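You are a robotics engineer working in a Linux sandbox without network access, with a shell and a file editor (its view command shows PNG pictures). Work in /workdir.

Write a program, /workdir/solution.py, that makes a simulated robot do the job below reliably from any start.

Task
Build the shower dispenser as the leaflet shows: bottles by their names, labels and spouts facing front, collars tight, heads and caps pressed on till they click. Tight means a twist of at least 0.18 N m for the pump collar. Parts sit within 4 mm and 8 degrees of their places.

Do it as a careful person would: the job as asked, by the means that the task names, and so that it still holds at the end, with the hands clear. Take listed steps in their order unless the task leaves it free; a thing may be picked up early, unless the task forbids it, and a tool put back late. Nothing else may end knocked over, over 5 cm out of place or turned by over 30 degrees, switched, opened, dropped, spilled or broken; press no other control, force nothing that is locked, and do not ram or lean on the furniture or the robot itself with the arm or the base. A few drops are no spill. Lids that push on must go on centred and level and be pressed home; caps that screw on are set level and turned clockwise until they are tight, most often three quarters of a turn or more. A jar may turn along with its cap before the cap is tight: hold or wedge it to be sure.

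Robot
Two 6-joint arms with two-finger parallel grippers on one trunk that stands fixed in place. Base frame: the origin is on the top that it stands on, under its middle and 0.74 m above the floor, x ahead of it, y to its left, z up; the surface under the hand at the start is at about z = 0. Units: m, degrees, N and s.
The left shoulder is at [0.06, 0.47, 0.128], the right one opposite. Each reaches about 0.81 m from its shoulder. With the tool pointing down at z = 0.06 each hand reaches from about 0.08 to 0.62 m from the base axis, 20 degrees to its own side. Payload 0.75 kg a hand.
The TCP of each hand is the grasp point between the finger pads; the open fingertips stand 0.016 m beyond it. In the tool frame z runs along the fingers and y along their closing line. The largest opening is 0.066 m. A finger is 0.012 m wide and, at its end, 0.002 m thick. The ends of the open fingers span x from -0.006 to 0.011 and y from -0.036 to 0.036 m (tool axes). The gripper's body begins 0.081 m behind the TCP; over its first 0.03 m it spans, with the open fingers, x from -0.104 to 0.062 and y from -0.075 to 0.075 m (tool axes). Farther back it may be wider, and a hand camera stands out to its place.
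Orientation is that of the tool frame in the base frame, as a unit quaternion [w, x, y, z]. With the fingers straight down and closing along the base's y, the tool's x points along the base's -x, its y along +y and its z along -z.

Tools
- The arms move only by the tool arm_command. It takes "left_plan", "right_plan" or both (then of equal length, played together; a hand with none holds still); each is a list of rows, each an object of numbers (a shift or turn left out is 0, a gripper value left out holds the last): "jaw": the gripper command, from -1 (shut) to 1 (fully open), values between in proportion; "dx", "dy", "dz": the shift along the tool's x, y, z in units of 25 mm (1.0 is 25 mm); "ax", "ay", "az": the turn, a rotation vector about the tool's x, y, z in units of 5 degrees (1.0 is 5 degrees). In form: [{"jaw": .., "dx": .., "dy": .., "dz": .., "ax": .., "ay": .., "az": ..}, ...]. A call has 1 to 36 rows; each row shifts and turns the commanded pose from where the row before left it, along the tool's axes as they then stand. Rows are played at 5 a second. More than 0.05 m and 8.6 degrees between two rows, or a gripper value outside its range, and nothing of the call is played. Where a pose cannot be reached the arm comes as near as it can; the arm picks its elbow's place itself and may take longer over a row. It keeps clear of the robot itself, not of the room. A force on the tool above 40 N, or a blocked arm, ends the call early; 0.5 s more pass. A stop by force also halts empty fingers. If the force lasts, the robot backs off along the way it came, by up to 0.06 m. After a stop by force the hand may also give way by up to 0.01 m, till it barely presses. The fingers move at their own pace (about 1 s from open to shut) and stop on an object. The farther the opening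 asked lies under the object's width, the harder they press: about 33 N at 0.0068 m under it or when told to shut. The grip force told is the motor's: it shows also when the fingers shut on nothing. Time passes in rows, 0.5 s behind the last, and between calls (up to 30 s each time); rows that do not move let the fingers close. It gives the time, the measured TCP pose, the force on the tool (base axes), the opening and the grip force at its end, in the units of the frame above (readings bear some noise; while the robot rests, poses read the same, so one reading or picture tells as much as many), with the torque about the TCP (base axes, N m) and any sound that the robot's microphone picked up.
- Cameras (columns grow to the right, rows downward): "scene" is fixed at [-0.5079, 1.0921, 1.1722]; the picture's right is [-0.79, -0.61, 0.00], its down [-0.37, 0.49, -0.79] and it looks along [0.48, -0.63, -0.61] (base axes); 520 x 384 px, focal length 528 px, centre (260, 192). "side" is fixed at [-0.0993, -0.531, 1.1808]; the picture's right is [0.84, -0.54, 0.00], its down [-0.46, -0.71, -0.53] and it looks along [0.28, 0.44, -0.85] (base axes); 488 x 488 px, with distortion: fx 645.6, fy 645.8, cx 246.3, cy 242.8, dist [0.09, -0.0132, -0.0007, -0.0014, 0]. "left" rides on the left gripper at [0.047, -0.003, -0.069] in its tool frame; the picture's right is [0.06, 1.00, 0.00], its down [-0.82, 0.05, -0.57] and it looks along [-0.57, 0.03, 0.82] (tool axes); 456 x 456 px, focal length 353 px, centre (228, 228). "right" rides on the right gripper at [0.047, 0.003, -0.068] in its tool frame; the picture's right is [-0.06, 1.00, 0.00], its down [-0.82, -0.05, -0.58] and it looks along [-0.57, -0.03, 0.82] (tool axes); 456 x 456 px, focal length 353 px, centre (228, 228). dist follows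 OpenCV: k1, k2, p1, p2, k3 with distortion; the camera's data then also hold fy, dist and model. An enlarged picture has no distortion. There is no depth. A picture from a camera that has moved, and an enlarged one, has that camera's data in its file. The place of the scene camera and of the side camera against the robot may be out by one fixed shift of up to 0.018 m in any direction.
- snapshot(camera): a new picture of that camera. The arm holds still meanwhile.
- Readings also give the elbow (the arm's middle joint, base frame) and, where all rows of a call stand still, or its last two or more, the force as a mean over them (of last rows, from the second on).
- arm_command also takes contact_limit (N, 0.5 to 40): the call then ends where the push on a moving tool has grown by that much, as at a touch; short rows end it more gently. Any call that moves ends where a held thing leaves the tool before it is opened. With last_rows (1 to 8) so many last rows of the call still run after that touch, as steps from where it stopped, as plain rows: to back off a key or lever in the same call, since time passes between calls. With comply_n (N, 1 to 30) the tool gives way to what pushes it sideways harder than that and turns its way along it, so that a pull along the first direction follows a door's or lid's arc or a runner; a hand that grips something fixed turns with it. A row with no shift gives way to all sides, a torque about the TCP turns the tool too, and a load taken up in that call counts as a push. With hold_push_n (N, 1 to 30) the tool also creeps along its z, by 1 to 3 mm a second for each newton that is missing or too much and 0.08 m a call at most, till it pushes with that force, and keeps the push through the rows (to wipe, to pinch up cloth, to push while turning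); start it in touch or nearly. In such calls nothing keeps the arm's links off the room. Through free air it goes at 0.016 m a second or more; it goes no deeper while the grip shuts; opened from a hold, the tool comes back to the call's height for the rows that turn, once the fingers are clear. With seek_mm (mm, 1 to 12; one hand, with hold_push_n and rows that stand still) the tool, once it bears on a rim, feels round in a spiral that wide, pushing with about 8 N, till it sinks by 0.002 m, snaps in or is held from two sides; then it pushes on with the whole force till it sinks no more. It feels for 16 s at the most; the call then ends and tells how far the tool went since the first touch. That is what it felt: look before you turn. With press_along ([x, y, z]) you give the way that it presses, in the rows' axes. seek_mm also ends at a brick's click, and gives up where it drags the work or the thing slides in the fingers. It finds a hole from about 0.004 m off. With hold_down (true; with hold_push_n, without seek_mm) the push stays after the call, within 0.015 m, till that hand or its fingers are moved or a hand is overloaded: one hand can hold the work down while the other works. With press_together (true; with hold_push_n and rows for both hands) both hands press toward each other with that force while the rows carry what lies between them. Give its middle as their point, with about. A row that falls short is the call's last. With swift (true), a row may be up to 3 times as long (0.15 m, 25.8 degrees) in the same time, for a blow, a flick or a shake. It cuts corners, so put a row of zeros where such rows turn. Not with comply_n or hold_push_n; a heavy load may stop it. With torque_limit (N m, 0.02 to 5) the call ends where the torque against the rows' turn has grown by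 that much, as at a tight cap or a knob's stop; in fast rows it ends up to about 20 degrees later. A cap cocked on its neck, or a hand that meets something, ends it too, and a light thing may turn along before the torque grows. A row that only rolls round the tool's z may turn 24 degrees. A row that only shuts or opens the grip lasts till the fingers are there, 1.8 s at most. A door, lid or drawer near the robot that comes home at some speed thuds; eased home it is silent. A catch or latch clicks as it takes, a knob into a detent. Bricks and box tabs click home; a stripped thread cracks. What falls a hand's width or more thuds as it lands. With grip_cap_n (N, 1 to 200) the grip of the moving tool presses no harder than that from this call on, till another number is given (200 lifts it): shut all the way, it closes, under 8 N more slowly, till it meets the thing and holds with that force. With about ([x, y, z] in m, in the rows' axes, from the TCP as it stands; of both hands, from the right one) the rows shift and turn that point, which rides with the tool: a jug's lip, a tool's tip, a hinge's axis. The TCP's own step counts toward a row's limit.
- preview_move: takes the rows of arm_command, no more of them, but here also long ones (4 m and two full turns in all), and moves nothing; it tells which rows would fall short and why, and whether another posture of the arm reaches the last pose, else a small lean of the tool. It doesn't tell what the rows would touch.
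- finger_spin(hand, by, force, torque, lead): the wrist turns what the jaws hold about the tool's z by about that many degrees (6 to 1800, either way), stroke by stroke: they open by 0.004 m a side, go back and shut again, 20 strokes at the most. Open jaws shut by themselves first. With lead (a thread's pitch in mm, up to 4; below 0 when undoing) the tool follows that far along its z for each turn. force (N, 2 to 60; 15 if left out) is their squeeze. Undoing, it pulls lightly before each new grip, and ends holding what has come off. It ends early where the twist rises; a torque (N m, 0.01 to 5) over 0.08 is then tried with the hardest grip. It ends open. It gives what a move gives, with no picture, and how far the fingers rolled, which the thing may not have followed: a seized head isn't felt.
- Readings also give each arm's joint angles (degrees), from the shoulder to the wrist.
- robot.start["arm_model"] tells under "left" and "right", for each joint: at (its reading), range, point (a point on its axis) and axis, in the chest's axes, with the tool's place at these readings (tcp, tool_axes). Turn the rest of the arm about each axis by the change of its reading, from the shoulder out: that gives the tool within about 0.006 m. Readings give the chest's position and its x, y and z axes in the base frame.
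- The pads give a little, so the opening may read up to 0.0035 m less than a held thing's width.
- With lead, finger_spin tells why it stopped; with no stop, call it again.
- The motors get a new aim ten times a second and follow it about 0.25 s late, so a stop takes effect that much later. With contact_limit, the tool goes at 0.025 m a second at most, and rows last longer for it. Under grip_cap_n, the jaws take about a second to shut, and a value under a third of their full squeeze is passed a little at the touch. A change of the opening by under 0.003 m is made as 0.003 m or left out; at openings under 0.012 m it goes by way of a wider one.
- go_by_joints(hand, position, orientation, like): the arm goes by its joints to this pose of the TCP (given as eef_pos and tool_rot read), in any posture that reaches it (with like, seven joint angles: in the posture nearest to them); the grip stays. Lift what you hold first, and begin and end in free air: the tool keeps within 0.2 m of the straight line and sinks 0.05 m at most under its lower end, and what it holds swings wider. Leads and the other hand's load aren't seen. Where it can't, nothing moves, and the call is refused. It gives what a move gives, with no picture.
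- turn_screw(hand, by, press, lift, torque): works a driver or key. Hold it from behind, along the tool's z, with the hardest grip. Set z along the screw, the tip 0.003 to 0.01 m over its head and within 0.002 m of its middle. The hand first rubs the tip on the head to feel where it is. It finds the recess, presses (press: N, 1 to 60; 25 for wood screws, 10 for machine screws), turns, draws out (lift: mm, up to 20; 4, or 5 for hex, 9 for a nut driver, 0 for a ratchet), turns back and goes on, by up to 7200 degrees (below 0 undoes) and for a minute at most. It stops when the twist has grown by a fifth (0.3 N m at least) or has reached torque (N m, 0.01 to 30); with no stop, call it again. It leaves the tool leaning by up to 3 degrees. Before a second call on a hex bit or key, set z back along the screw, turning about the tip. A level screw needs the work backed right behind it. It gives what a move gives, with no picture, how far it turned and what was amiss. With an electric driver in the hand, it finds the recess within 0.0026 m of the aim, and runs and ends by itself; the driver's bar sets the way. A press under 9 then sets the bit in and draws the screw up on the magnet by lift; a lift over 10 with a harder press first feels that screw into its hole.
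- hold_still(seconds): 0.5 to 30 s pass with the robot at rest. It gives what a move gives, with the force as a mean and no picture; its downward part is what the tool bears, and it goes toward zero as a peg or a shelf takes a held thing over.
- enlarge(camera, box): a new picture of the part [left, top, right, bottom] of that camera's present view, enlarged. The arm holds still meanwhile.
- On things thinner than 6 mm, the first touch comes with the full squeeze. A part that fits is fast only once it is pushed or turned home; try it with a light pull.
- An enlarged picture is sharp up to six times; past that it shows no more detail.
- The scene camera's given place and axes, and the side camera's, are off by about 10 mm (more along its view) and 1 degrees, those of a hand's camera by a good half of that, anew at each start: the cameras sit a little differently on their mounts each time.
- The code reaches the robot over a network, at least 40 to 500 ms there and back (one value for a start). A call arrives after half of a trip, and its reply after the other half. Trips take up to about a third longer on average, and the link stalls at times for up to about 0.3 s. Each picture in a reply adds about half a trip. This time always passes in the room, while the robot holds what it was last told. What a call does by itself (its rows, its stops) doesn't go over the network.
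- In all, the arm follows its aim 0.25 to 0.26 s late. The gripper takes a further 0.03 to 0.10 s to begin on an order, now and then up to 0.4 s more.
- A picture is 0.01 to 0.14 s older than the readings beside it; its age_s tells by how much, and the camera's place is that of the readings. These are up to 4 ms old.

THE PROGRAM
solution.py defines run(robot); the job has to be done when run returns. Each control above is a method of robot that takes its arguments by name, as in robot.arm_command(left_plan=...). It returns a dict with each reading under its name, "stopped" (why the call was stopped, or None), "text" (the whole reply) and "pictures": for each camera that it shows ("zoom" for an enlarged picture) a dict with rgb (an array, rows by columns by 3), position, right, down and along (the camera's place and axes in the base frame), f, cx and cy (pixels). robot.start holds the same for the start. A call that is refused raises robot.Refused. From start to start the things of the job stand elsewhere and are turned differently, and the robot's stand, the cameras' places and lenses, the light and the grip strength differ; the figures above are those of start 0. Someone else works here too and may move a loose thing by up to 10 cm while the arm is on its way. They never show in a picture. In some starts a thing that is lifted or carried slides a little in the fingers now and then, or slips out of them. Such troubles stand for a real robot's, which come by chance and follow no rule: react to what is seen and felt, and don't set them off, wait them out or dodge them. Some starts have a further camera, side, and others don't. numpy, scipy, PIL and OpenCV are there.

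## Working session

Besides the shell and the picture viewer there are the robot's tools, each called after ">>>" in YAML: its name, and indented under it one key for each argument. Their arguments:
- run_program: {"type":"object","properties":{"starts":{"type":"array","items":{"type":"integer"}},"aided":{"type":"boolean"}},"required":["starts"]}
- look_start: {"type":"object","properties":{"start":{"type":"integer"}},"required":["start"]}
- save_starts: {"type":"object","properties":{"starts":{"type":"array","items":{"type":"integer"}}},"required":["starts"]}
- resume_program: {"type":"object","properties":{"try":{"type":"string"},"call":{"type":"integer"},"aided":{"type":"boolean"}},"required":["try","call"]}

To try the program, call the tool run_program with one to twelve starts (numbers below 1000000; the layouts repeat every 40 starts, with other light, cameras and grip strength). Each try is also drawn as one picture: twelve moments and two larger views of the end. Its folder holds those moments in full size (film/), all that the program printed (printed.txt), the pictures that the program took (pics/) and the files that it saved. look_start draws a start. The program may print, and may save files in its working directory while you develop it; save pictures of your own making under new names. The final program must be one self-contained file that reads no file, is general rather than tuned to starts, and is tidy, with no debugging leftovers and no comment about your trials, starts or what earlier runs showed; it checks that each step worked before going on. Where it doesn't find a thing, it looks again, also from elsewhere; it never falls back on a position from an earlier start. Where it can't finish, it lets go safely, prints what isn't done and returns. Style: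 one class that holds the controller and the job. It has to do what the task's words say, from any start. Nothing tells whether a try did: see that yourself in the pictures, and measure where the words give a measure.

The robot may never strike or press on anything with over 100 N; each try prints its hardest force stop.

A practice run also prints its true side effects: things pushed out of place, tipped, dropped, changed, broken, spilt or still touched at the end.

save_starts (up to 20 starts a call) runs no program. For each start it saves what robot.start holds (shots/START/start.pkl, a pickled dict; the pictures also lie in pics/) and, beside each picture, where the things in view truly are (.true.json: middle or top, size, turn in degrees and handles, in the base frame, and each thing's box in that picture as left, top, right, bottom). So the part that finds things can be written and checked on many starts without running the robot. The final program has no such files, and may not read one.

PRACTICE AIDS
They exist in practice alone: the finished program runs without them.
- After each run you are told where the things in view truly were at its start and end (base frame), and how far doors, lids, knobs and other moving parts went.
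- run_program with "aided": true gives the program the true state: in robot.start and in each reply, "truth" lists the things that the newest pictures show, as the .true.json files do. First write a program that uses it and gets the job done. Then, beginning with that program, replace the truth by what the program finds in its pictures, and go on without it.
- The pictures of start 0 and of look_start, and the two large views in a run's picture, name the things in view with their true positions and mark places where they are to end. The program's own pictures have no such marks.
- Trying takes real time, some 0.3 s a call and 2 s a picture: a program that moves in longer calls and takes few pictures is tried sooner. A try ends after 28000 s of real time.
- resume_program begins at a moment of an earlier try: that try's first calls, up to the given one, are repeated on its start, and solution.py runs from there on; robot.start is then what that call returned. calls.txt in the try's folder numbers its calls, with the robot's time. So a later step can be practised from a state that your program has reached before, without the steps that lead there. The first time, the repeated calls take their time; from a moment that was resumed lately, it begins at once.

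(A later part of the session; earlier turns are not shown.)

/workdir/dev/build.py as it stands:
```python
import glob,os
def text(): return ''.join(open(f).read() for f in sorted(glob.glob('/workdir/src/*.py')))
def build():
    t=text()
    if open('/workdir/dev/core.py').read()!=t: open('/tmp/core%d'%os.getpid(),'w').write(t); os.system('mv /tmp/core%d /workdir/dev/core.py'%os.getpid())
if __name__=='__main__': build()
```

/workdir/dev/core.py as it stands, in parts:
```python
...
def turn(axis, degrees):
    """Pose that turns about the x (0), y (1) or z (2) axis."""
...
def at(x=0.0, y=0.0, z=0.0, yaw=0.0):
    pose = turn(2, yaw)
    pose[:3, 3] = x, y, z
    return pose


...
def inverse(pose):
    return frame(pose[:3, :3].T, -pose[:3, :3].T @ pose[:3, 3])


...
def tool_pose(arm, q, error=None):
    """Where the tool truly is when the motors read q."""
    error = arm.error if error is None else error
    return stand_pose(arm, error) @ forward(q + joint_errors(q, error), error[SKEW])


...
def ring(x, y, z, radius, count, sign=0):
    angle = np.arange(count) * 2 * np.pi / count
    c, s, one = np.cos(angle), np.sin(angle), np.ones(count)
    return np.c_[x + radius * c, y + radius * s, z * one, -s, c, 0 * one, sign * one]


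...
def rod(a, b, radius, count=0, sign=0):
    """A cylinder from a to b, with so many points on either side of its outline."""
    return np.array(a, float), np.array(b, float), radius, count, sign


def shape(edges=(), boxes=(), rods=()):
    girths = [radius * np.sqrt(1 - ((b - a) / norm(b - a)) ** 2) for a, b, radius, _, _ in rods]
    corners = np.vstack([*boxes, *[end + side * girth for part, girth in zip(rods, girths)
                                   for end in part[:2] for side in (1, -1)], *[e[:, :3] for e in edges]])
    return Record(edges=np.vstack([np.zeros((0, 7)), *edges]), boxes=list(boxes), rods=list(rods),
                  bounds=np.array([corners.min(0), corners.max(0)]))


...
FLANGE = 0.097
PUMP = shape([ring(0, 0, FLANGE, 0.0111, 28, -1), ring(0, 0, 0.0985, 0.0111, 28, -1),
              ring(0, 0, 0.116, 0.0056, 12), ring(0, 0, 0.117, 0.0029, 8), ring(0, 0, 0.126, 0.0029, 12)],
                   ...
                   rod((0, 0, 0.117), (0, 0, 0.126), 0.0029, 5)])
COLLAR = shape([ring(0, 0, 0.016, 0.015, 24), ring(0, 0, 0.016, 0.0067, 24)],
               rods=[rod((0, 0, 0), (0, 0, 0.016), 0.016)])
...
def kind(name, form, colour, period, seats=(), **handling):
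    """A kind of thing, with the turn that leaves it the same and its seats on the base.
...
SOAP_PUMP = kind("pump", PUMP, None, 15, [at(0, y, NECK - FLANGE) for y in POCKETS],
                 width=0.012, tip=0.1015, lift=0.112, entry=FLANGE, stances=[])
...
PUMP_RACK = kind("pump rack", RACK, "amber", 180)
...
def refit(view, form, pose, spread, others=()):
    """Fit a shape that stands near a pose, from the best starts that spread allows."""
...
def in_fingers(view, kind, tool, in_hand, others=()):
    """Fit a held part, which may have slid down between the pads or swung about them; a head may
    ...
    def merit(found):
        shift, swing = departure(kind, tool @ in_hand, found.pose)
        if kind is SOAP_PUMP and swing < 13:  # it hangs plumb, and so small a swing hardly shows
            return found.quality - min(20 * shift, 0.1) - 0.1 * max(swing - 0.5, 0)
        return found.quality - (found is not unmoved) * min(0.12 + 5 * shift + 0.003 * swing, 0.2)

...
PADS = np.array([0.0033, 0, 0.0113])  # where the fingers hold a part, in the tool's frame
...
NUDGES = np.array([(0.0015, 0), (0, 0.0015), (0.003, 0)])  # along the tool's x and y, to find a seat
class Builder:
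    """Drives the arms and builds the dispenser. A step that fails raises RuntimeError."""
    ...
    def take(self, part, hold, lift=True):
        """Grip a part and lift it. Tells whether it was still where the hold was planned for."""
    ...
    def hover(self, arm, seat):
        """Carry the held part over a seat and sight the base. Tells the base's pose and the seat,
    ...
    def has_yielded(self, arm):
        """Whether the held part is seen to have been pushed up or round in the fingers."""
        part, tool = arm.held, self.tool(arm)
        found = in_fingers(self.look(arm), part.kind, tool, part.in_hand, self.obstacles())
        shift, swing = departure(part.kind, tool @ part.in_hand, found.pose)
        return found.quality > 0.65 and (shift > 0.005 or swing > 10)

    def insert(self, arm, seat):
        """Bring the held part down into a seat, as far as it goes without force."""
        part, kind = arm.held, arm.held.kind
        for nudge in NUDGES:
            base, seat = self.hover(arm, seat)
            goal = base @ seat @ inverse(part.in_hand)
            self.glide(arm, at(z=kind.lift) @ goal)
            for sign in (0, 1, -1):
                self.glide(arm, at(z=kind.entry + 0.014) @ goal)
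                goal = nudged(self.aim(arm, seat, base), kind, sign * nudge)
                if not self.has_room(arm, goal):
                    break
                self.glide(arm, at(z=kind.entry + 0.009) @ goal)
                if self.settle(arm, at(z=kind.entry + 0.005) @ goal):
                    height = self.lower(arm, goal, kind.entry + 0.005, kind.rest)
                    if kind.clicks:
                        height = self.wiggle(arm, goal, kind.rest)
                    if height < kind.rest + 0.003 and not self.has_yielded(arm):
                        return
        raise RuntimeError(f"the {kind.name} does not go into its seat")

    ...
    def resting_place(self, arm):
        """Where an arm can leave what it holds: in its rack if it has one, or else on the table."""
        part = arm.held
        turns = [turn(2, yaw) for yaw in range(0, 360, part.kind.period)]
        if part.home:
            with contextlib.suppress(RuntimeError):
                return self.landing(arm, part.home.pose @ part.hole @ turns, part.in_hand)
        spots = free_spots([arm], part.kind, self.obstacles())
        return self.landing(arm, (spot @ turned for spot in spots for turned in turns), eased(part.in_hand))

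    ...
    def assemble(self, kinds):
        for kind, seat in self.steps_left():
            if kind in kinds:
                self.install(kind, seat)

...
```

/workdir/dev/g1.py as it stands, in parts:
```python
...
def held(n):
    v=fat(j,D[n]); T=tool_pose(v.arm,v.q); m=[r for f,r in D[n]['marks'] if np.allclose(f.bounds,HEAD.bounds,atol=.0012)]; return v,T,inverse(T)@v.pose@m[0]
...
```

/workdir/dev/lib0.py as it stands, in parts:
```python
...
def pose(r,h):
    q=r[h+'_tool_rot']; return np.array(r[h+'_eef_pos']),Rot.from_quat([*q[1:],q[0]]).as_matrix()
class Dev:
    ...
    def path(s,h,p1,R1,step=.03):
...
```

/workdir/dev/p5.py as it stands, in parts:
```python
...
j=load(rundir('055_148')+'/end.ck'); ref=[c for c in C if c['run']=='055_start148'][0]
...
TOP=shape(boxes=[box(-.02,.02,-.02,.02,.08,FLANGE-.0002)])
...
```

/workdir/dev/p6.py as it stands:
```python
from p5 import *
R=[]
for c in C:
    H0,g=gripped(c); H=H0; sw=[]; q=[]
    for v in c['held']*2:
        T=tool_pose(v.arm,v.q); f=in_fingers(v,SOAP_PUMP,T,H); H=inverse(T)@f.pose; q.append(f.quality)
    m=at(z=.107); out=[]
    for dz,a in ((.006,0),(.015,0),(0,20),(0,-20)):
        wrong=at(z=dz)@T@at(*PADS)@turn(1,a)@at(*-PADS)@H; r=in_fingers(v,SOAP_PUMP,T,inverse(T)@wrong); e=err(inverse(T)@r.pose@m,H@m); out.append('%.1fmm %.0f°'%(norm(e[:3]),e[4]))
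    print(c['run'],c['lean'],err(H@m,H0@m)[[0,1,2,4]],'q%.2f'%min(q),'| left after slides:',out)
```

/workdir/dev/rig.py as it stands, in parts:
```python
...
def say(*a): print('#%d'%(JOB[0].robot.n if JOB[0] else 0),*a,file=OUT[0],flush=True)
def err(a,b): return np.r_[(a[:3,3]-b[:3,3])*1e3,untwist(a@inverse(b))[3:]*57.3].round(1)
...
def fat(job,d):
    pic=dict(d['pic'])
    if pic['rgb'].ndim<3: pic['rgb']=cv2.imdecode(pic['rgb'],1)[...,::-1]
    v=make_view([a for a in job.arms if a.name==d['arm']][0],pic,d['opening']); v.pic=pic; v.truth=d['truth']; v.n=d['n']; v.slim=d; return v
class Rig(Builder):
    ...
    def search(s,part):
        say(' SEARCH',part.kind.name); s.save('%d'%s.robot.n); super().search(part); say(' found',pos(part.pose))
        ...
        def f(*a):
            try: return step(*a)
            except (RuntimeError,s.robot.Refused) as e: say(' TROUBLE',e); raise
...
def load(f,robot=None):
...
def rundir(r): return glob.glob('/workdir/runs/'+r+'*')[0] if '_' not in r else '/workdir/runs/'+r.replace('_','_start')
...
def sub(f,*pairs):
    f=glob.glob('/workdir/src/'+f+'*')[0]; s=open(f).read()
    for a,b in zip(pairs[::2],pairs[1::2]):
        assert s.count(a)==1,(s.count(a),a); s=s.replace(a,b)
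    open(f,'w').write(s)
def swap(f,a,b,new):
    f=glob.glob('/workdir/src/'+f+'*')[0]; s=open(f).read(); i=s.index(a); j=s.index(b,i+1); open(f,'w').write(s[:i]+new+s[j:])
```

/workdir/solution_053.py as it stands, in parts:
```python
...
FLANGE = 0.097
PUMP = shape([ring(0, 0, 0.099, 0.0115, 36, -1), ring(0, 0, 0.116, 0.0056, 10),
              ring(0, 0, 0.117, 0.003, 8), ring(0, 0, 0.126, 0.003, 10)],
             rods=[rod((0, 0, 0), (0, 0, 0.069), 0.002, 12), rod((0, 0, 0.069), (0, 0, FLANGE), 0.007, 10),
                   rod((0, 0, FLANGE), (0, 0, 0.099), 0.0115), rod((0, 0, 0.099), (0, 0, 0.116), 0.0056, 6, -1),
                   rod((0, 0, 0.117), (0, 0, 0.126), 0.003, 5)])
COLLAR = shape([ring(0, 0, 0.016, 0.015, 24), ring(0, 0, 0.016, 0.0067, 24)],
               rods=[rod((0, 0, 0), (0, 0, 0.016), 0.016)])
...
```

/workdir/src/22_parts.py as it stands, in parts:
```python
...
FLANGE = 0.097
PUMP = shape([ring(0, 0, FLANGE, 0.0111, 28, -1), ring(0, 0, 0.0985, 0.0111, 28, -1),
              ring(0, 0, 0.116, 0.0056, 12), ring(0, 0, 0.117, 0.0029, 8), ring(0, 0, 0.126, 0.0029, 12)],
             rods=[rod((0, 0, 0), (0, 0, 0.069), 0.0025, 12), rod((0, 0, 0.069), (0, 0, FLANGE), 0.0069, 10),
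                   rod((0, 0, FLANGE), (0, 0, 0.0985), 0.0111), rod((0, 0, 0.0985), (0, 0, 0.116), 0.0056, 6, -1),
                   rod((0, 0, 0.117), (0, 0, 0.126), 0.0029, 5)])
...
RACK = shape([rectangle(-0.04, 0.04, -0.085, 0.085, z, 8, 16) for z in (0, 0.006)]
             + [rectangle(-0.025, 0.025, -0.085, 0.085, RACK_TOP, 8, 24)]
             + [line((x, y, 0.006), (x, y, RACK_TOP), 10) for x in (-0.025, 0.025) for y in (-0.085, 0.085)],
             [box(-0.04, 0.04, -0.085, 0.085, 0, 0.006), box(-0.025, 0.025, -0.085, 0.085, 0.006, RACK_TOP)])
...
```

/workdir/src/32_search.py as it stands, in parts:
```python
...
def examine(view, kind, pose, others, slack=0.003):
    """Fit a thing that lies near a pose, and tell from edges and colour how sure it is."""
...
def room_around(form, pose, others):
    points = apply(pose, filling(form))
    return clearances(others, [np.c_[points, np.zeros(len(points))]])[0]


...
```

View /workdir/view/a.png

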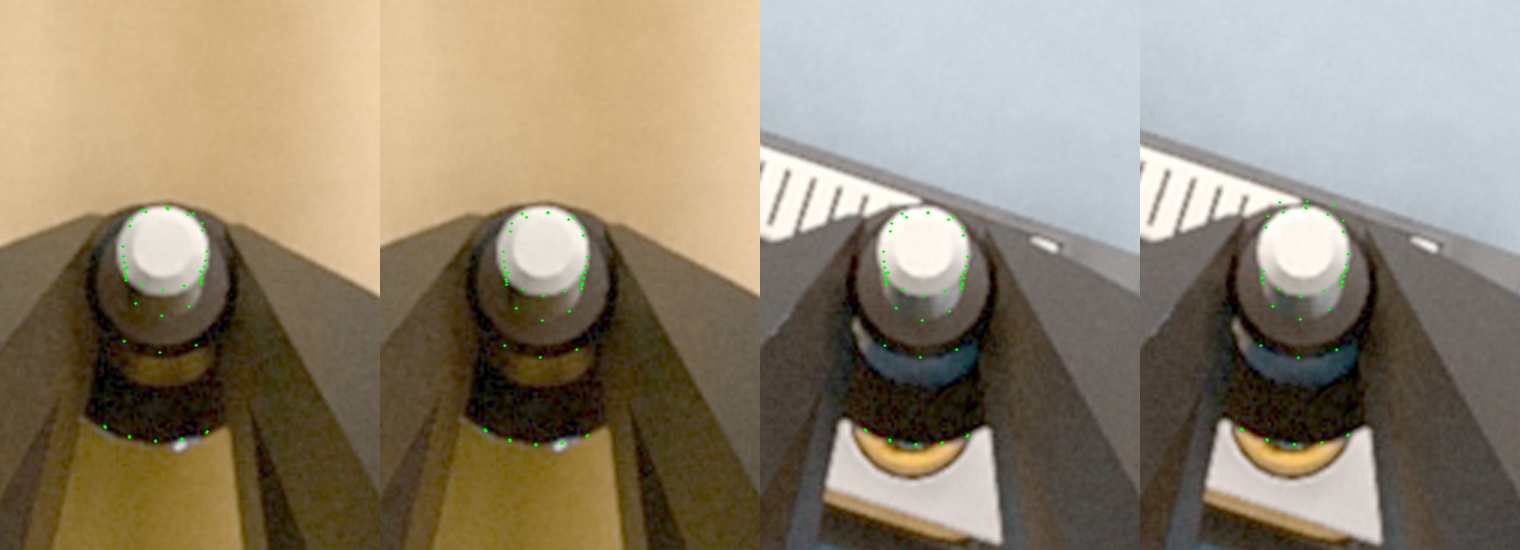

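```bash
cd /workdir/dev && sed -i '/^PUMP = /,/^COLLAR = /{s/0\.0029/0.003/g;s/0\.0111/0.0112/g}' ../src/22_parts.py && python3 - <<'E'
from rig import *
sub('32','- min(20 * shift, 0.1) - 0.1','- min(40 * shift, 0.15) - 0.1')
E
python3 lint.py | tail -1; python3 p6.py | cut -c1-140
cat > ../solution.py <<'E'
import sys; sys.path.insert(0,'/workdir/dev')
import rig
from rig import *
errors=[8,-5]
def bad_take(j,part,hold,lift=True):
    r=Builder.take(j,part,hold,lift)
    if r and errors:
        part.in_hand=at(*PADS)@turn(1,errors.pop(0))@at(*-PADS)@part.in_hand; say('INJECTED swing')
    return r
Rig.take=bad_take
def run(robot):
    rig.run(robot, ck=('055_148',479), then=lambda j: j.assemble([SOAP_PUMP]))
E
```

```text
lines 2045 long []
042_start69 30 [-0.5  0.1  0.7 -0.5] q0.55 | left after slides: ['4.6mm -0°', '1.5mm 0°', '1.2mm 6°', '1.2mm 6°']
043_start49 -10 [-0.  -0.1 -0.2  0.4] q0.70 | left after slides: ['3.7mm -3°', '1.1mm 0°', '4.4mm -3°', '4.4mm -3°']
048_start61 20 [-0.4  0.1  0.8  0. ] q0.66 | left after slides: ['0.2mm 0°', '0.2mm 0°', '1.5mm 5°', '1.5mm 5°']
048_start63 -40 [ 1.2 -0.1 -1.8  0.8] q0.71 | left after slides: ['0.6mm 0°', '0.1mm 0°', '0.1mm 0°', '0.1mm 0°']
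048_start84 30 [-1.   0.  -0.7  0.1] q0.56 | left after slides: ['5.7mm 0°', '0.1mm 0°', '2.2mm 7°', '0.4mm 1°']
050_start119 20 [-0.3 -0.   0.4 -0.2] q0.64 | left after slides: ['0.0mm -0°', '0.1mm -0°', '1.4mm 2°', '1.4mm 2°']
050_start120 40 [-1.5  0.  -0.1  0. ] q0.67 | left after slides: ['5.0mm -0°', '0.4mm 0°', '3.5mm 5°', '3.5mm 5°']
050_start121 10 [-0.3 -0.   0.6  0.5] q0.79 | left after slides: ['0.6mm 0°', '0.0mm 0°', '0.8mm -1°', '0.8mm -1°']
051_start128 40 [-1.4 -0.  -0.3 -0.3] q0.58 | left after slides: ['4.7mm 0°', '4.7mm 0°', '0.8mm 4°', '0.9mm 4°']
051_start73 40 [ 0.8 -0.1 -1.1  0.1] q0.47 | left after slides: ['3.0mm -0°', '0.2mm 0°', '0.5mm 4°', '0.3mm 2°']
055_start148 30 [-1.2 -0.1 -0.4  0. ] q0.71 | left after slides: ['0.2mm 0°', '0.1mm 0°', '1.1mm -1°', '1.1mm -1°']
055_start148 10 [-0.3 -0.1  0.5  0.2] q0.77 | left after slides: ['0.4mm 0°', '0.3mm 0°', '0.8mm 1°', '0.8mm 1°']
054_148 30 [-0.4  0.1 -0.8 -1.6] q0.55 | left after slides: ['6.0mm 0°', '3.6mm 1°', '2.0mm 20°', '2.8mm 7°']
```

>>> resume_program:
  try: "055_start148"
  call: 479
  aided: true

```text
start 148: the program ran to its end; ended at 1496 s after 353 calls; force stops 0; side effects: none; picture: runs/057_start148/film.png
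truly, at the start (base frame, m): lock bar middle [0.079, 0.216, 0.004], turned 74.0 degrees; drip grid middle [0.357, 0.242, 0.007], turned 163.0 degrees; shampoo dispenser bottle middle [0.331, 0.349, 0.056], turned -90.0 degrees; soap pump middle [0.442, -0.063, 0.074], turned -85.0 degrees; conditioner dispenser bottle middle [0.509, 0.339, 0.056], turned -65.0 degrees; soap pump middle [0.446, -0.113, 0.074], turned -85.0 degrees; shower gel dispenser bottle middle [0.478, 0.085, 0.056], turned -93.0 degrees; soap pump middle [0.45, -0.163, 0.074], turned -85.0 degrees; pump collar middle [0.328, -0.144, 0.008], turned -85.0 degrees; pump head middle [0.161, -0.042, 0.009], turned -103.0 degrees; pump collar middle [0.363, -0.245, 0.008], turned -98.0 degrees; pump head middle [0.143, -0.174, 0.009], turned -66.0 degrees; pump collar middle [0.28, -0.293, 0.008], turned -83.0 degrees; pump head middle [0.279, -0.191, 0.009], turned -95.0 degrees; lock cap middle [0.195, 0.158, 0.008], turned -101.0 degrees; lock cap middle [0.173, 0.033, 0.008], turned -122.0 degrees
truly, at the end (base frame, m): lock bar middle [0.3, 0.05, 0.115], turned 90.0 degrees; drip grid middle [0.244, 0.05, 0.029], turned 90.0 degrees; shampoo dispenser bottle middle [0.3, 0.122, 0.078], turned -90.0 degrees; soap pump middle [0.301, 0.123, 0.1], turned -89.0 degrees; conditioner dispenser bottle middle [0.3, 0.049, 0.078], turned -90.0 degrees; soap pump middle [0.3, 0.05, 0.1], turned -74.0 degrees; shower gel dispenser bottle middle [0.301, -0.022, 0.078], turned -90.0 degrees; soap pump middle [0.3, -0.021, 0.1], turned -62.0 degrees; pump collar middle [0.328, -0.144, 0.008], turned -85.0 degrees; pump head middle [0.161, -0.042, 0.009], turned -103.0 degrees; pump collar middle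 [0.363, -0.245, 0.008], turned -98.0 degrees; pump head middle [0.143, -0.174, 0.009], turned -66.0 degrees; pump collar middle [0.28, -0.293, 0.008], turned -83.0 degrees; pump head middle [0.279, -0.191, 0.009], turned -95.0 degrees; lock cap middle [0.3, 0.163, 0.127], turned 7.0 degrees; lock cap middle [0.3, -0.063, 0.127], turned 89.0 degrees
Trying again: the pump does not go into its seat
DONE
16 seen, worst 298.3 mm 24 deg; BAD(6) pump collar 175mm 0deg, pump head 198mm 13deg, pump collar 262mm 0deg
```

```bash
cd /workdir && cut -c1-130 runs/057_start148/log.txt | grep -v "sight_disp\|still_there"
```

```text
#479 INSTALL pump 0.00 t851
#481  plan right 315 30 1.86 [41 17 92  7 43 -8] 
#495    take refit [-0.4  0.8 -0.3 -0.1 -0.  -0. ] q0.58 n66 
#497 INJECTED swing
#500    grip [-2.3 -0.3  1.9 -0.1 -0.   0.5] q0.63 w0.0105 
#506    grip [ 0.  -0.1  0.7 -0.  -0.   0.2] q0.68 w0.0105 
#516    lower [ -0.2   0.  102.9] -> [ 1.8  1.6 70.5  1.4 -0.8  0.1] BLOCKED
#518    grip [-0.2 -0.  -0.1  0.1 -0.  -0.6] q0.66 w0.0105 
#546    lower [ -0.    0.4 101.1] -> [-0.6  0.8 -0.4  0.2 -0.2 -0. ] 
#547    seated pump [-0.2 -0.3  0.1 -0.1 -0.2  0.2] q0.57 n64 
#552    sits refit [-0.  -0.8  0.7  0.8 -0.7 -0. ] q0.73 n84 
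#552 INSTALL pump -0.07 t979
#554  plan right 300 10 0.98 [38 23 78  0 70  8] 
#565    take refit [-0.2  0.2 -0.4  0.  -0.1  0. ] q0.68 n53 
#567 INJECTED swing
#570    grip [-0.2  0.4 -1.1 -0.2  0.   0.2] q0.46 w0.0107 
#574    grip [ 0.6 -0.3 -0.7  0.1  0.  -0.1] q0.52 w0.0107 
#605    lower [  0.7  -0.5 104.1] -> [ 0.5  2.3  3.2  0.8 -0.5  0.2] BLOCKED
#607    grip [-0.   0.1 -0.9  0.1  0.  -0.1] q0.56 w0.0107 
#610    grip [ 0.2 -0.1 -0.  -0.   0.   0. ] q0.55 w0.0107 
#614    grip [ 0.2  0.1 -0.3 -0.   0.   0. ] q0.55 w0.0107 
#643    lower [ -0.7  -0.4 100.4] -> [ 0.5  1.7  4.7  0.8 -0.3  0.1] BLOCKED
#645    grip [-0.2 -0.3  0.1  0.  -0.  -0. ] q0.54 w0.0107 
#670    lower [ -0.    0.4 101.4] -> [ 0.7  2.3  4.8  0.8 -0.3 -0. ] BLOCKED
#672    grip [ 0.1  0.3  0.2 -0.1  0.   0.1] q0.52 w0.0107 
#701    lower [  0.4   0.  103.7] -> [-0.1  2.   4.3  1.  -0.4  0.1] BLOCKED
#704    grip [-0.3  0.2  0.2  0.  -0.  -0. ] q0.56 w0.0107 
#708    grip [ 0.2 -0.2  0.   0.   0.  -0. ] q0.54 w0.0107 
#736    lower [ -0.   -0.4 101.5] -> [ 0.1  1.7  4.2  1.  -0.5  0.2] BLOCKED
#738    grip [-0.3  0.2  0.2  0.  -0.   0. ] q0.54 w0.0107 
#738  TROUBLE the pump does not go into its seat
#740    grip [ 0.   0.1  0.1 -0.   0.   0. ] q0.53 w0.0107 
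#741    LANDING (0.452 -0.164 0.010 y5 t0)
#744    grip [ 0.1 -0.1  0.3 -0.  -0.   0. ] q0.52 w0.0107 
#770    lower [ -0.3  -0.3 104.9] -> [ 0.6  0.5  3.7  0.5 -0.7 -0.2] BLOCKED
#776  plan right 300 20 1.25 [38 16 89 -1 55  9] 
#787    take refit [ 0.1  0.7  0.5 -0.2  0.  -0. ] q0.60 n56 
#792    grip [ 0.4 -0.1  1.4 -0.1  0.   0.5] q0.73 w0.0107 
#796    grip [ 0.1 -0.1  0.  -0.   0.   0.1] q0.68 w0.0107 
#822    lower [  0.5   0.3 102.2] -> [-0.5  0.4 -0.4  0.3 -0.   0.1] 
#823    seated pump [ 0.1 -0.4  0.4  0.   0.1 -0.1] q0.65 n49 
#828    sits refit [ 0.2 -0.3  1.1  0.  -0.4 -0. ] q0.73 n83 
#831 DONE
#832 VERDICT 16 seen, worst 298.3 mm 24 deg; BAD(6) pump collar 175mm 0deg, pump head 198mm 13deg, pump collar 262mm 0deg
#832 real 733 cpu 32
```

```bash
cd /workdir/dev && sed -i '/^PUMP = /,/^COLLAR = /{s/0\.003,/0.00295,/g;s/0\.0112/0.0111/g}' ../src/22_parts.py && python3 - <<'E'
from rig import *
sub('40','''        part, kind = arm.held, arm.held.kind
        for nudge in NUDGES:''','''        part, kind = arm.held, arm.held.kind
        slack = 0.007 if kind is SOAP_PUMP else 0.003  # a pump settles by itself once let go
        for nudge in NUDGES:''','if height < kind.rest + 0.003 and not self.has_yielded(arm):','if height < kind.rest + slack and not self.has_yielded(arm):')
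E
python3 lint.py | tail -1; sed -n '/^def examine/,/^def [a-z]/p' ../src/32_search.py
cat > p8.py <<'E'
"""still_there / sits on pumps, old and new model"""
from rig import *
import re,copy
OLD=shape([ring(0,0,.099,.0115,36,-1),ring(0,0,.116,.0056,10),ring(0,0,.117,.003,8),ring(0,0,.126,.003,10)],rods=[rod((0,0,0),(0,0,.069),.002,12),rod((0,0,.069),(0,0,FLANGE),.007,10),rod((0,0,FLANGE),(0,0,.099),.0115),rod((0,0,.099),(0,0,.116),.0056,6,-1),rod((0,0,.117),(0,0,.126),.003,5)])
R=[]
for run in sorted(glob.glob('/workdir/runs/05[015]_*')):
    j=load(run+'/end.ck'); D={d['n']:d for d in pickle.load(open(run+'/shots.pkl','rb'))}; cur=None
    rack=[p for p in j.parts if p.kind is PUMP_RACK][0]
    for l in open(run+'/log.txt'):
        if 'INSTALL' in l: cur='INSTALL pump' in l and not re.search('collar|head',l)
        if cur and 'still_there' in l:
            d=D[int(l.split()[0][1:])]; v=fat(j,d); P=v.pose@d['marks'][-1][1]; row=[]
            for form in (OLD,PUMP):
                k=copy.copy(SOAP_PUMP); k.form=form; f=examine(v,k,P@at(.001,.001),[(RACK,rack.pose)],.004); row+=[f.quality,f.sure,*(f.pose-P)[:3,3]*1e3]
            R.append(row)
R=np.array(R); print(len(R))
for a in (R[:,:5],R[:,5:]): print('q %.2f min %.2f sure %.2f'%(a[:,0].mean(),a[:,0].min(),a[:,1].mean()),'lowest',np.sort(a[:,1])[:6].round(2),'shift mean',a[:,2:].mean(0).round(2),'max',abs(a[:,2:]).max(0).round(1))
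E
python3 p8.py
```

```text
lines 2046 long []
def examine(view, kind, pose, others, slack=0.003):
    """Fit a thing that lies near a pose, and tell from edges and colour how sure it is."""
    swing = min(slack / abs(kind.form.bounds[:, :2]).max(), 0.15) * (kind.period > 90)
    spread = (slack, slack, 0.0012, 0.3, 0.3, math.degrees(swing))
    found = refit(view, kind.form, pose, spread, others)
    if abs(shift := overhang(view, kind, found.pose, others)) > 0.005:
        found = refit(view, kind.form, found.pose @ at(y=shift), (0.001, 0.001, *spread[2:]), others)
    found.cover = contrast(view, kind, found.pose, others) if kind.colour else found.quality + 0.25
    found.sure = max(found.cover, 0) * min(found.quality + 0.4, 1)
    return found


def departure(kind, pose, other):
104
q 0.78 min 0.61 sure 1.03 lowest [0.86 0.88 0.88 0.89 0.89 0.9 ] shift mean [-0.02 -0.01  0.11] max [0.4 0.2 0.5]
q 0.65 min 0.45 sure 0.90 lowest [0.6  0.63 0.71 0.71 0.75 0.75] shift mean [-0.27 -0.12  0.52] max [0.8 0.6 1.8]
```

```bash
cd /workdir/dev && cat > p9.py <<'E'
from p5 import *
import p3,copy,re
def var(z,r,stem=.003): return shape([ring(0,0,z,r,36,-1),ring(0,0,.116,.0056,10),ring(0,0,.117,stem,8),ring(0,0,.126,stem,10)],rods=[rod((0,0,0),(0,0,.069),.0025,12),rod((0,0,.069),(0,0,FLANGE),.0069,10),rod((0,0,FLANGE),(0,0,z),r),rod((0,0,z),(0,0,.116),.0056,6,-1),rod((0,0,.117),(0,0,.126),stem,5)])
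RV=[]
for run in sorted(glob.glob('/workdir/runs/05[015]_*')):
    j=load(run+'/end.ck'); D={d['n']:d for d in pickle.load(open(run+'/shots.pkl','rb'))}; cur=None
    rack=[p for p in j.parts if p.kind is PUMP_RACK][0]
    for l in open(run+'/log.txt'):
        if 'INSTALL' in l: cur='INSTALL pump' in l and not re.search('collar|head',l)
        if cur and 'still_there' in l: d=D[int(l.split()[0][1:])]; v=fat(j,d); RV.append((v,v.pose@d['marks'][-1][1],rack.pose))
for name,form in (('old ring',var(.099,.0115)),('98.5/11.3',var(.0985,.0113)),('98/11.3',var(.098,.0113)),('98/11.2 s2.95',var(.098,.0112,.00295)),('two',PUMP)):
    SOAP_PUMP.form=form; q=np.array([examine(v,SOAP_PUMP,P@at(.001,.001),[(RACK,R)],.004).quality for v,P,R in RV[::2]]); A=[]
    for c in C:
        v=c['take']; T=tool_pose(v.arm,v.q); P=v.pose@c['rel']; H=H0=inverse(T)@refit(v,form,P,(.001,.001,.0005,.3,.3,0),[(TOP,P)]).pose
        for v in c['held'][:2]:
            T=tool_pose(v.arm,v.q); f=in_fingers(v,SOAP_PUMP,T,H); H=inverse(T)@f.pose
        m=at(z=.107); e=err(H@m,H0@m); A.append([f.quality,norm(e[:3]),abs(e[4])])
    A=np.array(A); print(name,'rack q %.2f min %.2f | held q %.2f min %.2f shift %.1f max %.1f swing max %.1f'%(q.mean(),q.min(),A[:,0].mean(),A[:,0].min(),A[:,1].mean(),A[:,1].max(),A[:,2].max()),flush=True)
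E
time python3 p9.py
```

```text
old ring rack q 0.79 min 0.61 | held q 0.75 min 0.58 shift 0.9 max 3.2 swing max 1.4
98.5/11.3 rack q 0.73 min 0.49 | held q 0.77 min 0.63 shift 0.9 max 2.2 swing max 1.0
98/11.3 rack q 0.69 min 0.47 | held q 0.76 min 0.60 shift 1.0 max 3.5 swing max 1.4
98/11.2 s2.95 rack q 0.67 min 0.48 | held q 0.80 min 0.65 shift 1.2 max 4.2 swing max 1.3
two rack q 0.65 min 0.52 | held q 0.69 min 0.51 shift 0.9 max 1.7 swing max 0.7
real	2m52.622s
user	2m48.935s
sys	0m3.350s
```

```bash
cd /workdir/dev && python3 - <<'E'
from rig import *
swap('22','PUMP = shape([ring(0, 0, FLANGE','COLLAR = shape','''PUMP = shape([ring(0, 0, 0.099, 0.0115, 36, -1), ring(0, 0, 0.116, 0.0056, 10),
              ring(0, 0, 0.117, 0.003, 8), ring(0, 0, 0.126, 0.003, 10)],
             rods=[rod((0, 0, 0), (0, 0, 0.069), 0.0025, 12), rod((0, 0, 0.069), (0, 0, FLANGE), 0.0069, 10),
                   rod((0, 0, FLANGE), (0, 0, 0.099), 0.0115), rod((0, 0, 0.099), (0, 0, 0.116), 0.0056, 6, -1),
                   rod((0, 0, 0.117), (0, 0, 0.126), 0.003, 5)])
''')
E
python3 lint.py | tail -1; diff ../solution_053.py core.py | grep -c '^[<>]'
cat > ../solution.py <<'E'
import sys; sys.path.insert(0,'/workdir/dev')
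import rig
from rig import *
def bad_insert(j,arm,seat):
    j.hover(arm,seat); p=arm.held; j.fixtures.append((PUMP,p.home.pose@p.hole)); raise RuntimeError('injected')
Rig.insert=bad_insert
Rig.build=lambda j: j.assemble([SOAP_PUMP])
def run(robot):
    rig.run(robot, ck=('055_148',479), then=Rig.work)
E
```

```text
lines 2046 long []
45
```

>>> resume_program:
  try: "055_start148"
  call: 479
  aided: true

```text
start 148: the program ran to its end; ended at 1678 s after 473 calls; force stops 0; side effects: none; picture: runs/058_start148/film.png
truly, at the start (base frame, m): lock bar middle [0.079, 0.216, 0.004], turned 74.0 degrees; drip grid middle [0.357, 0.242, 0.007], turned 163.0 degrees; shampoo dispenser bottle middle [0.331, 0.349, 0.056], turned -90.0 degrees; soap pump middle [0.442, -0.063, 0.074], turned -85.0 degrees; conditioner dispenser bottle middle [0.509, 0.339, 0.056], turned -65.0 degrees; soap pump middle [0.446, -0.113, 0.074], turned -85.0 degrees; shower gel dispenser bottle middle [0.478, 0.085, 0.056], turned -93.0 degrees; soap pump middle [0.45, -0.163, 0.074], turned -85.0 degrees; pump collar middle [0.328, -0.144, 0.008], turned -85.0 degrees; pump head middle [0.161, -0.042, 0.009], turned -103.0 degrees; pump collar middle [0.363, -0.245, 0.008], turned -98.0 degrees; pump head middle [0.143, -0.174, 0.009], turned -66.0 degrees; pump collar middle [0.28, -0.293, 0.008], turned -83.0 degrees; pump head middle [0.279, -0.191, 0.009], turned -95.0 degrees; lock cap middle [0.195, 0.158, 0.008], turned -101.0 degrees; lock cap middle [0.173, 0.033, 0.008], turned -122.0 degrees
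truly, at the end (base frame, m): lock bar middle [0.3, 0.049, 0.115], turned 90.0 degrees; drip grid middle [0.244, 0.05, 0.029], turned 90.0 degrees; shampoo dispenser bottle middle [0.3, 0.122, 0.078], turned -90.0 degrees; soap pump middle [0.301, 0.123, 0.1], turned -89.0 degrees; conditioner dispenser bottle middle [0.3, 0.049, 0.078], turned -91.0 degrees; soap pump middle [0.449, -0.11, 0.074], turned -72.0 degrees; shower gel dispenser bottle middle [0.299, -0.023, 0.078], turned -90.0 degrees; soap pump middle [0.453, -0.161, 0.074], turned -85.0 degrees; pump collar middle [0.328, -0.144, 0.008], turned -85.0 degrees; pump head middle [0.161, -0.042, 0.009], turned -103.0 degrees; pump collar middle [0.363, -0.245, 0.008], turned -98.0 degrees; pump head middle [0.143, -0.174, 0.009], turned -66.0 degrees; pump collar middle [0.28, -0.293, 0.008], turned -83.0 degrees; pump head middle [0.279, -0.191, 0.009], turned -95.0 degrees; lock cap middle [0.3, 0.163, 0.127], turned 7.0 degrees; lock cap middle [0.3, -0.063, 0.127], turned 89.0 degrees
Trying again: injected
Trying again: injected
Trying again: the pump could not be taken
Trying again: the pump rack is not to be seen
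Giving up: the pump rack is not to be seen
Not fitted: pump, pump, pump collar, pump collar, pump collar, pump head, pump head, pump head
DONE
16 seen, worst 297.4 mm 24 deg; BAD(8) pump 174mm 0deg, pump 208mm 0deg, pump collar 175mm 0deg
```

```bash
cd /workdir && cut -c1-110 runs/058_start148/log.txt | grep -v "sight_disp\|still_there" | head -50; sed -n '/^def spot(/,/^def [a-z]/p' src/32_search.py | head -3; grep -n "PUMP_RACK =" -A2 src/24_kinds.py
```

```text
#479 INSTALL pump 0.00 t851
#481  plan right 315 30 1.86 [41 17 92  7 43 -8] 
#494    take refit [-0.4  0.3 -0.3 -0.  -0.1 -0. ] q0.65 n49 
#499    grip [-0.2 -0.2  0.9 -0.   0.   0.1] q0.77 w0.0105 
#500  TROUBLE injected
#502    grip [-0.1 -0.2 -0.1 -0.   0.   0.2] q0.78 w0.0105 
#503    LANDING (0.448 -0.115 0.010 y5 t0)
#506    grip [-0.3  0.2  0.2  0.   0.  -0. ] q0.69 w0.0105 
#533    lower [  0.2  -0.3 104.7] -> [ 1.8  1.1  1.3  0.7 -0.7 -0. ] 
#539  plan right 90 -30 2.32 [  51   21   87  -26   55 -116] 
#543  SEARCH pump
#602  found (0.448 -0.114 0.011 y5 t0)
#604  plan right 315 30 2.38 [41 17 92  7 43 -9] 
#616    take refit [-0.1  0.3 -0.3  0.   0.   0. ] q0.74 n41 
#621    grip [-0.2  0.3  0.3 -0.1  0.   0.5] q0.72 w0.0105 
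#622  TROUBLE injected
#624    grip [-0.2  0.4  0.1 -0.  -0.5  0.1] q0.72 w0.0105 
#625    LANDING (0.448 -0.114 0.011 y5 t0)
#628    grip [ 0.1 -0.4  0.2 -0.   0.   0.1] q0.65 w0.0105 
#655    lower [  0.6   0.5 105.3] -> [ 1.   1.5  1.2  1.  -0.8 -0.4] 
#661  plan right 90 -30 2.62 [  51   21   86  -26   56 -117] 
#665  SEARCH pump
#724  found (0.445 -0.072 0.011 y5 t0)
#726  plan right 330 30 2.52 [ 41  23  82  16  50 -27] 
#730  SEARCH pump
#788  found (0.447 -0.094 0.012 y5 t0)
#790  plan right 165 -30 2.41 [ 36  23  83  26  56 129] 
#795  SEARCH pump
#802  found (0.447 -0.089 0.012 y5 t0)
#804  plan right 345 30 2.88 [ 37  24  80  25  57 -49] 
#808  SEARCH pump
#815  found (0.447 -0.092 0.012 y5 t0)
#817  plan right 165 -30 2.71 [ 36  23  82  26  56 130] 
#822  SEARCH pump
#829  found (0.447 -0.090 0.012 y5 t0)
#831  plan right 345 30 3.18 [ 37  24  81  25  57 -49] 
#835  TROUBLE the pump could not be taken
#837  SEARCH pump
#888  TROUBLE the pump rack is not to be seen
#890  SEARCH pump
#948  TROUBLE the pump rack is not to be seen
#951 DONE
#952 VERDICT 16 seen, worst 297.4 mm 24 deg; BAD(8) pump 174mm 0deg, pump 208mm 0deg, pump collar 175mm 0deg
#952 real 804 cpu 114
def spot(views, kind, stance, region):
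    """Poses in a region at which a thing would match the colours seen, the likeliest first."""
    xs, ys = (np.arange(low, high, CELL) for low, high in region.T)
46:PUMP_RACK = kind("pump rack", RACK, "amber", 180)
47-RACK_HOLES = [at(0, y, RACK_TOP - FLANGE) for y in (-0.05, 0, 0.05)]
48-LEAFLET_STAND = kind("leaflet", LEAFLET, "pale", 360, yaws=(-45, 45), stances=[turn(1, 28)],
```

```bash
cd /workdir/dev && python3 - <<'E'
from rig import *
sub('40','''        """Where an arm can leave what it holds: in its rack if it has one, or else on the table."""''','''        """Where an arm can leave what it holds: in its rack if that is clear, or else on the table."""''','''        if part.home:
            with contextlib''','''        if part.home and room_around(PUMP, part.home.pose @ part.hole, self.fixtures) > 0:
            with contextlib''')
E
python3 lint.py | tail -1; sed -n '/^def room_around/,/^def [a-z]/p' ../src/32_search.py; python3 - <<'E'
from rig import *
j=load(rundir('055_148')+'/479.ck'); p=[p for p in j.parts if p.kind is SOAP_PUMP][1]; h=p.home.pose@p.hole
print(room_around(PUMP,h,j.fixtures),room_around(PUMP,h,j.fixtures+[(PUMP,h@turn(2,45))]))
E
```

```text
lines 2046 long []
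def room_around(form, pose, others):
    points = apply(pose, filling(form))
    return clearances(others, [np.c_[points, np.zeros(len(points))]])[0]


def surest(views, kind, pose, others):
1.0 -0.004971523621041151
```

>>> resume_program:
  try: "055_start148"
  call: 479
  aided: true

```text
start 148: the program ran to its end; ended at 1303 s after 314 calls; force stops 0; side effects: none; picture: runs/059_start148/film.png
truly, at the start (base frame, m): lock bar middle [0.079, 0.216, 0.004], turned 74.0 degrees; drip grid middle [0.357, 0.242, 0.007], turned 163.0 degrees; shampoo dispenser bottle middle [0.331, 0.349, 0.056], turned -90.0 degrees; soap pump middle [0.442, -0.063, 0.074], turned -85.0 degrees; conditioner dispenser bottle middle [0.509, 0.339, 0.056], turned -65.0 degrees; soap pump middle [0.446, -0.113, 0.074], turned -85.0 degrees; shower gel dispenser bottle middle [0.478, 0.085, 0.056], turned -93.0 degrees; soap pump middle [0.45, -0.163, 0.074], turned -85.0 degrees; pump collar middle [0.328, -0.144, 0.008], turned -85.0 degrees; pump head middle [0.161, -0.042, 0.009], turned -103.0 degrees; pump collar middle [0.363, -0.245, 0.008], turned -98.0 degrees; pump head middle [0.143, -0.174, 0.009], turned -66.0 degrees; pump collar middle [0.28, -0.293, 0.008], turned -83.0 degrees; pump head middle [0.279, -0.191, 0.009], turned -95.0 degrees; lock cap middle [0.195, 0.158, 0.008], turned -101.0 degrees; lock cap middle [0.173, 0.033, 0.008], turned -122.0 degrees
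truly, at the end (base frame, m): lock bar middle [0.3, 0.049, 0.115], turned 90.0 degrees; drip grid middle [0.244, 0.05, 0.029], turned 90.0 degrees; shampoo dispenser bottle middle [0.3, 0.122, 0.078], turned -90.0 degrees; soap pump middle [0.301, 0.123, 0.1], turned -89.0 degrees; conditioner dispenser bottle middle [0.3, 0.049, 0.078], turned -91.0 degrees; soap pump middle [0.127, -0.278, 0.008], turned 10.0 degrees; shower gel dispenser bottle middle [0.299, -0.023, 0.078], turned -90.0 degrees; soap pump middle [0.45, -0.163, 0.074], turned -85.0 degrees; pump collar middle [0.328, -0.144, 0.008], turned -85.0 degrees; pump head middle [0.161, -0.042, 0.009], turned -103.0 degrees; pump collar middle [0.363, -0.245, 0.008], turned -98.0 degrees; pump head middle [0.143, -0.174, 0.009], turned -66.0 degrees; pump collar middle [0.28, -0.293, 0.008], turned -83.0 degrees; pump head middle [0.279, -0.191, 0.009], turned -95.0 degrees; lock cap middle [0.3, 0.163, 0.127], turned 7.0 degrees; lock cap middle [0.3, -0.063, 0.127], turned 89.0 degrees
Trying again: injected
Trying again: the pump is not to be seen
Trying again: the pump is not to be seen
Trying again: the pump is not to be seen
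Giving up: the pump is not to be seen
Not fitted: pump, pump, pump collar, pump collar, pump collar, pump head, pump head, pump head
DONE
16 seen, worst 321.6 mm 84 deg; BAD(8) pump 322mm 84deg, pump 207mm 0deg, pump collar 175mm 0deg
```

```bash
cd /workdir && cp -r src src_060 && python3 dev/lint.py && cp dev/core.py solution.py && cp solution.py solution_060.py && wc -l solution.py && head -60 solution.py && grep -n "^class \|^def \|^import\|^from" solution.py
```

```text
unused globals []
unknown attrs [] unused methods []
unused locals spot {'score'}
unused locals tool {'self'}
lines 2046 long []
2046 solution.py
"""Builds the shower dispenser with two arms and their hand cameras."""
import contextlib
import itertools
import math
from types import SimpleNamespace as Record

import cv2
import numpy as np
from numpy.linalg import inv, norm, solve
from scipy.spatial.transform import Rotation


# ---------------------------------------------------------------- geometry

ORIGIN = np.eye(4)


def turn(axis, degrees):
    """Pose that turns about the x (0), y (1) or z (2) axis."""
    c, s = math.cos(math.radians(degrees)), math.sin(math.radians(degrees))
    i, j = (axis + 1) % 3, (axis + 2) % 3
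    pose = np.eye(4)
    pose[i, i], pose[i, j], pose[j, i], pose[j, j] = c, -s, s, c
    return pose


def at(x=0.0, y=0.0, z=0.0, yaw=0.0):
    pose = turn(2, yaw)
    pose[:3, 3] = x, y, z
    return pose


def frame(rotation, position):
    pose = np.eye(4)
    pose[:3, :3], pose[:3, 3] = rotation[:3, :3], position
    return pose


def inverse(pose):
    return frame(pose[:3, :3].T, -pose[:3, :3].T @ pose[:3, 3])


def apply(pose, points):
    return np.asarray(points) @ pose[:3, :3].T + pose[:3, 3]


def twist(x):
    """Pose from a shift and a rotation vector."""
    return frame(cv2.Rodrigues(np.asarray(x[3:], float))[0], x[:3])


def untwist(pose):
    return np.concatenate([pose[:3, 3], Rotation.from_matrix(pose[:3, :3]).as_rotvec()])


def bearing(vector):
    return math.degrees(math.atan2(vector[1], vector[0]))


def wrap(degrees):
2:import contextlib
3:import itertools
4:import math
5:from types import SimpleNamespace as Record
7:import cv2
8:import numpy as np
9:from numpy.linalg import inv, norm, solve
10:from scipy.spatial.transform import Rotation
18:def turn(axis, degrees):
27:def at(x=0.0, y=0.0, z=0.0, yaw=0.0):
33:def frame(rotation, position):
39:def inverse(pose):
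43:def apply(pose, points):
47:def twist(x):
52:def untwist(pose):
56:def bearing(vector):
60:def wrap(degrees):
64:def tilt(pose):
68:def apart(a, b):
73:def hand_pose(position, heading, lean=0.0, toward=None):
93:def elbow_pose(q):
97:def forward(q, skew=0.0):
103:def backward(pose):
117:def joint_errors(q, error):
123:def stand_pose(arm, error):
127:def tool_pose(arm, q, error=None):
133:def camera_mount(arm, error=None):
137:def motor_angles(arm, pose):
144:def within_reach(q, slack=0):
148:def read_pose(reading, name):
153:def jacobian(arm, q, point):
160:def calibrate(arm, base):
186:def line(a, b, count, sign=0):
192:def rectangle(x0, x1, y0, y1, z, along_x, along_y, sign=0):
198:def ring(x, y, z, radius, count, sign=0):
204:def box(x0, x1, y0, y1, z0, z1):
208:def rod(a, b, radius, count=0, sign=0):
213:def shape(edges=(), boxes=(), rods=()):
221:def joined(members):
228:def detail(form, centre, radius):
235:def outline(form, eye):
250:def hidden(form, eye, points, margin):
269:def distance(form, points):
304:def finger_corners(opening, side):
308:def finger_shape(opening):
320:def rounded_square(half, corner, z):
376:def kind(name, form, colour, period, seats=(), **handling):
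391:def make_part(kind, pose, rack=None, hole=None):
429:def camera_frame(picture):
434:def make_view(arm, picture, opening):
443:def place_view(view):
456:def pixels(view, points):
461:def plane(xs, ys, z):
465:def sample(image, where, method=cv2.INTER_LINEAR):
470:def visible_edges(view, form, pose, others=()):
488:def nearest_edges(view, edges, reach):
505:def fit(views, form, pose, spread, reaches=(6, 4, 3, 2, 2), others=(), prior=None, pivot=ORIGIN):
540:def edge_maps(view):
551:def peaks(score, window):
557:def slide(view, form, poses, axes, reach, others=()):
574:def best_fit(view, form, starts, prior, spread, others=(), pivot=ORIGIN):
582:def refit(view, form, pose, spread, others=()):
592:def usual_colour(views):
601:def table_colour(view):
609:def tints(view):
614:def sighting(q, view, found, slack=0.0003):
621:def sight_fingers(arm, views):
633:def sight_base(view, starts):
641:def spot_base(view):
667:def filled(mask, growth=1):
676:def colour_mask(view, colour):
692:def evidence(views, colour, points):
703:def stencil(form, points):
710:def spot(views, kind, stance, region):
731:def filling(form, step=0.004):
739:def best_views(views, form, pose, others, count):
747:def contrast(view, kind, pose, others):
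771:def overhang(view, kind, pose, others):
793:def examine(view, kind, pose, others, slack=0.003):
805:def departure(kind, pose, other):
811:def in_fingers(view, kind, tool, in_hand, others=()):
843:def plainly_at(found, pose):
847:def perched(views, kind, pose, others):
863:def room_around(form, pose, others):
868:def surest(views, kind, pose, others):
880:def find(views, kind, others, count=1, region=TABLE, least=0.55):
896:def lettering(view, pose, others):
912:def label_marks(views, pose, others):
931:def make_arm(name, start):
942:def lead(q, direction):
949:def start_afresh(arm):
954:def outlook(arm, inward, radius, height, lean=0.0):
960:def straight(arm, start, end):
967:def paced(way, speed):
983:def row(start, end):
989:def short_rows(start, end):
997:def gaze(arm, target, roll, lean, distance, lowest, aim=27):
1021:def grasp(kind, heading, lean):
1027:def eased(in_hand):
1033:def nudged(tool, kind, nudge):
1040:def poke(arm, point):
1050:def over_top(arm, part):
1055:def on_axis(arm, part, height=0.04):
1061:def bearing_down(arm, q, force):
1066:def arm_balls(arm, q, opening):
1079:def clearances(obstacles, balls):
1090:def holds(arms, kind, pose, lift, obstacles, makeshifts=()):
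1115:def pairs(first, second):
1121:def free_spots(arms, kind, obstacles):
1133:def gaps_along(arm, postures, obstacles):
1140:def load(arm):
1148:def raised(arm, q, height):
1160:def routes(arm, goal, obstacles):
1185:class Builder:
2045:def run(robot):
```

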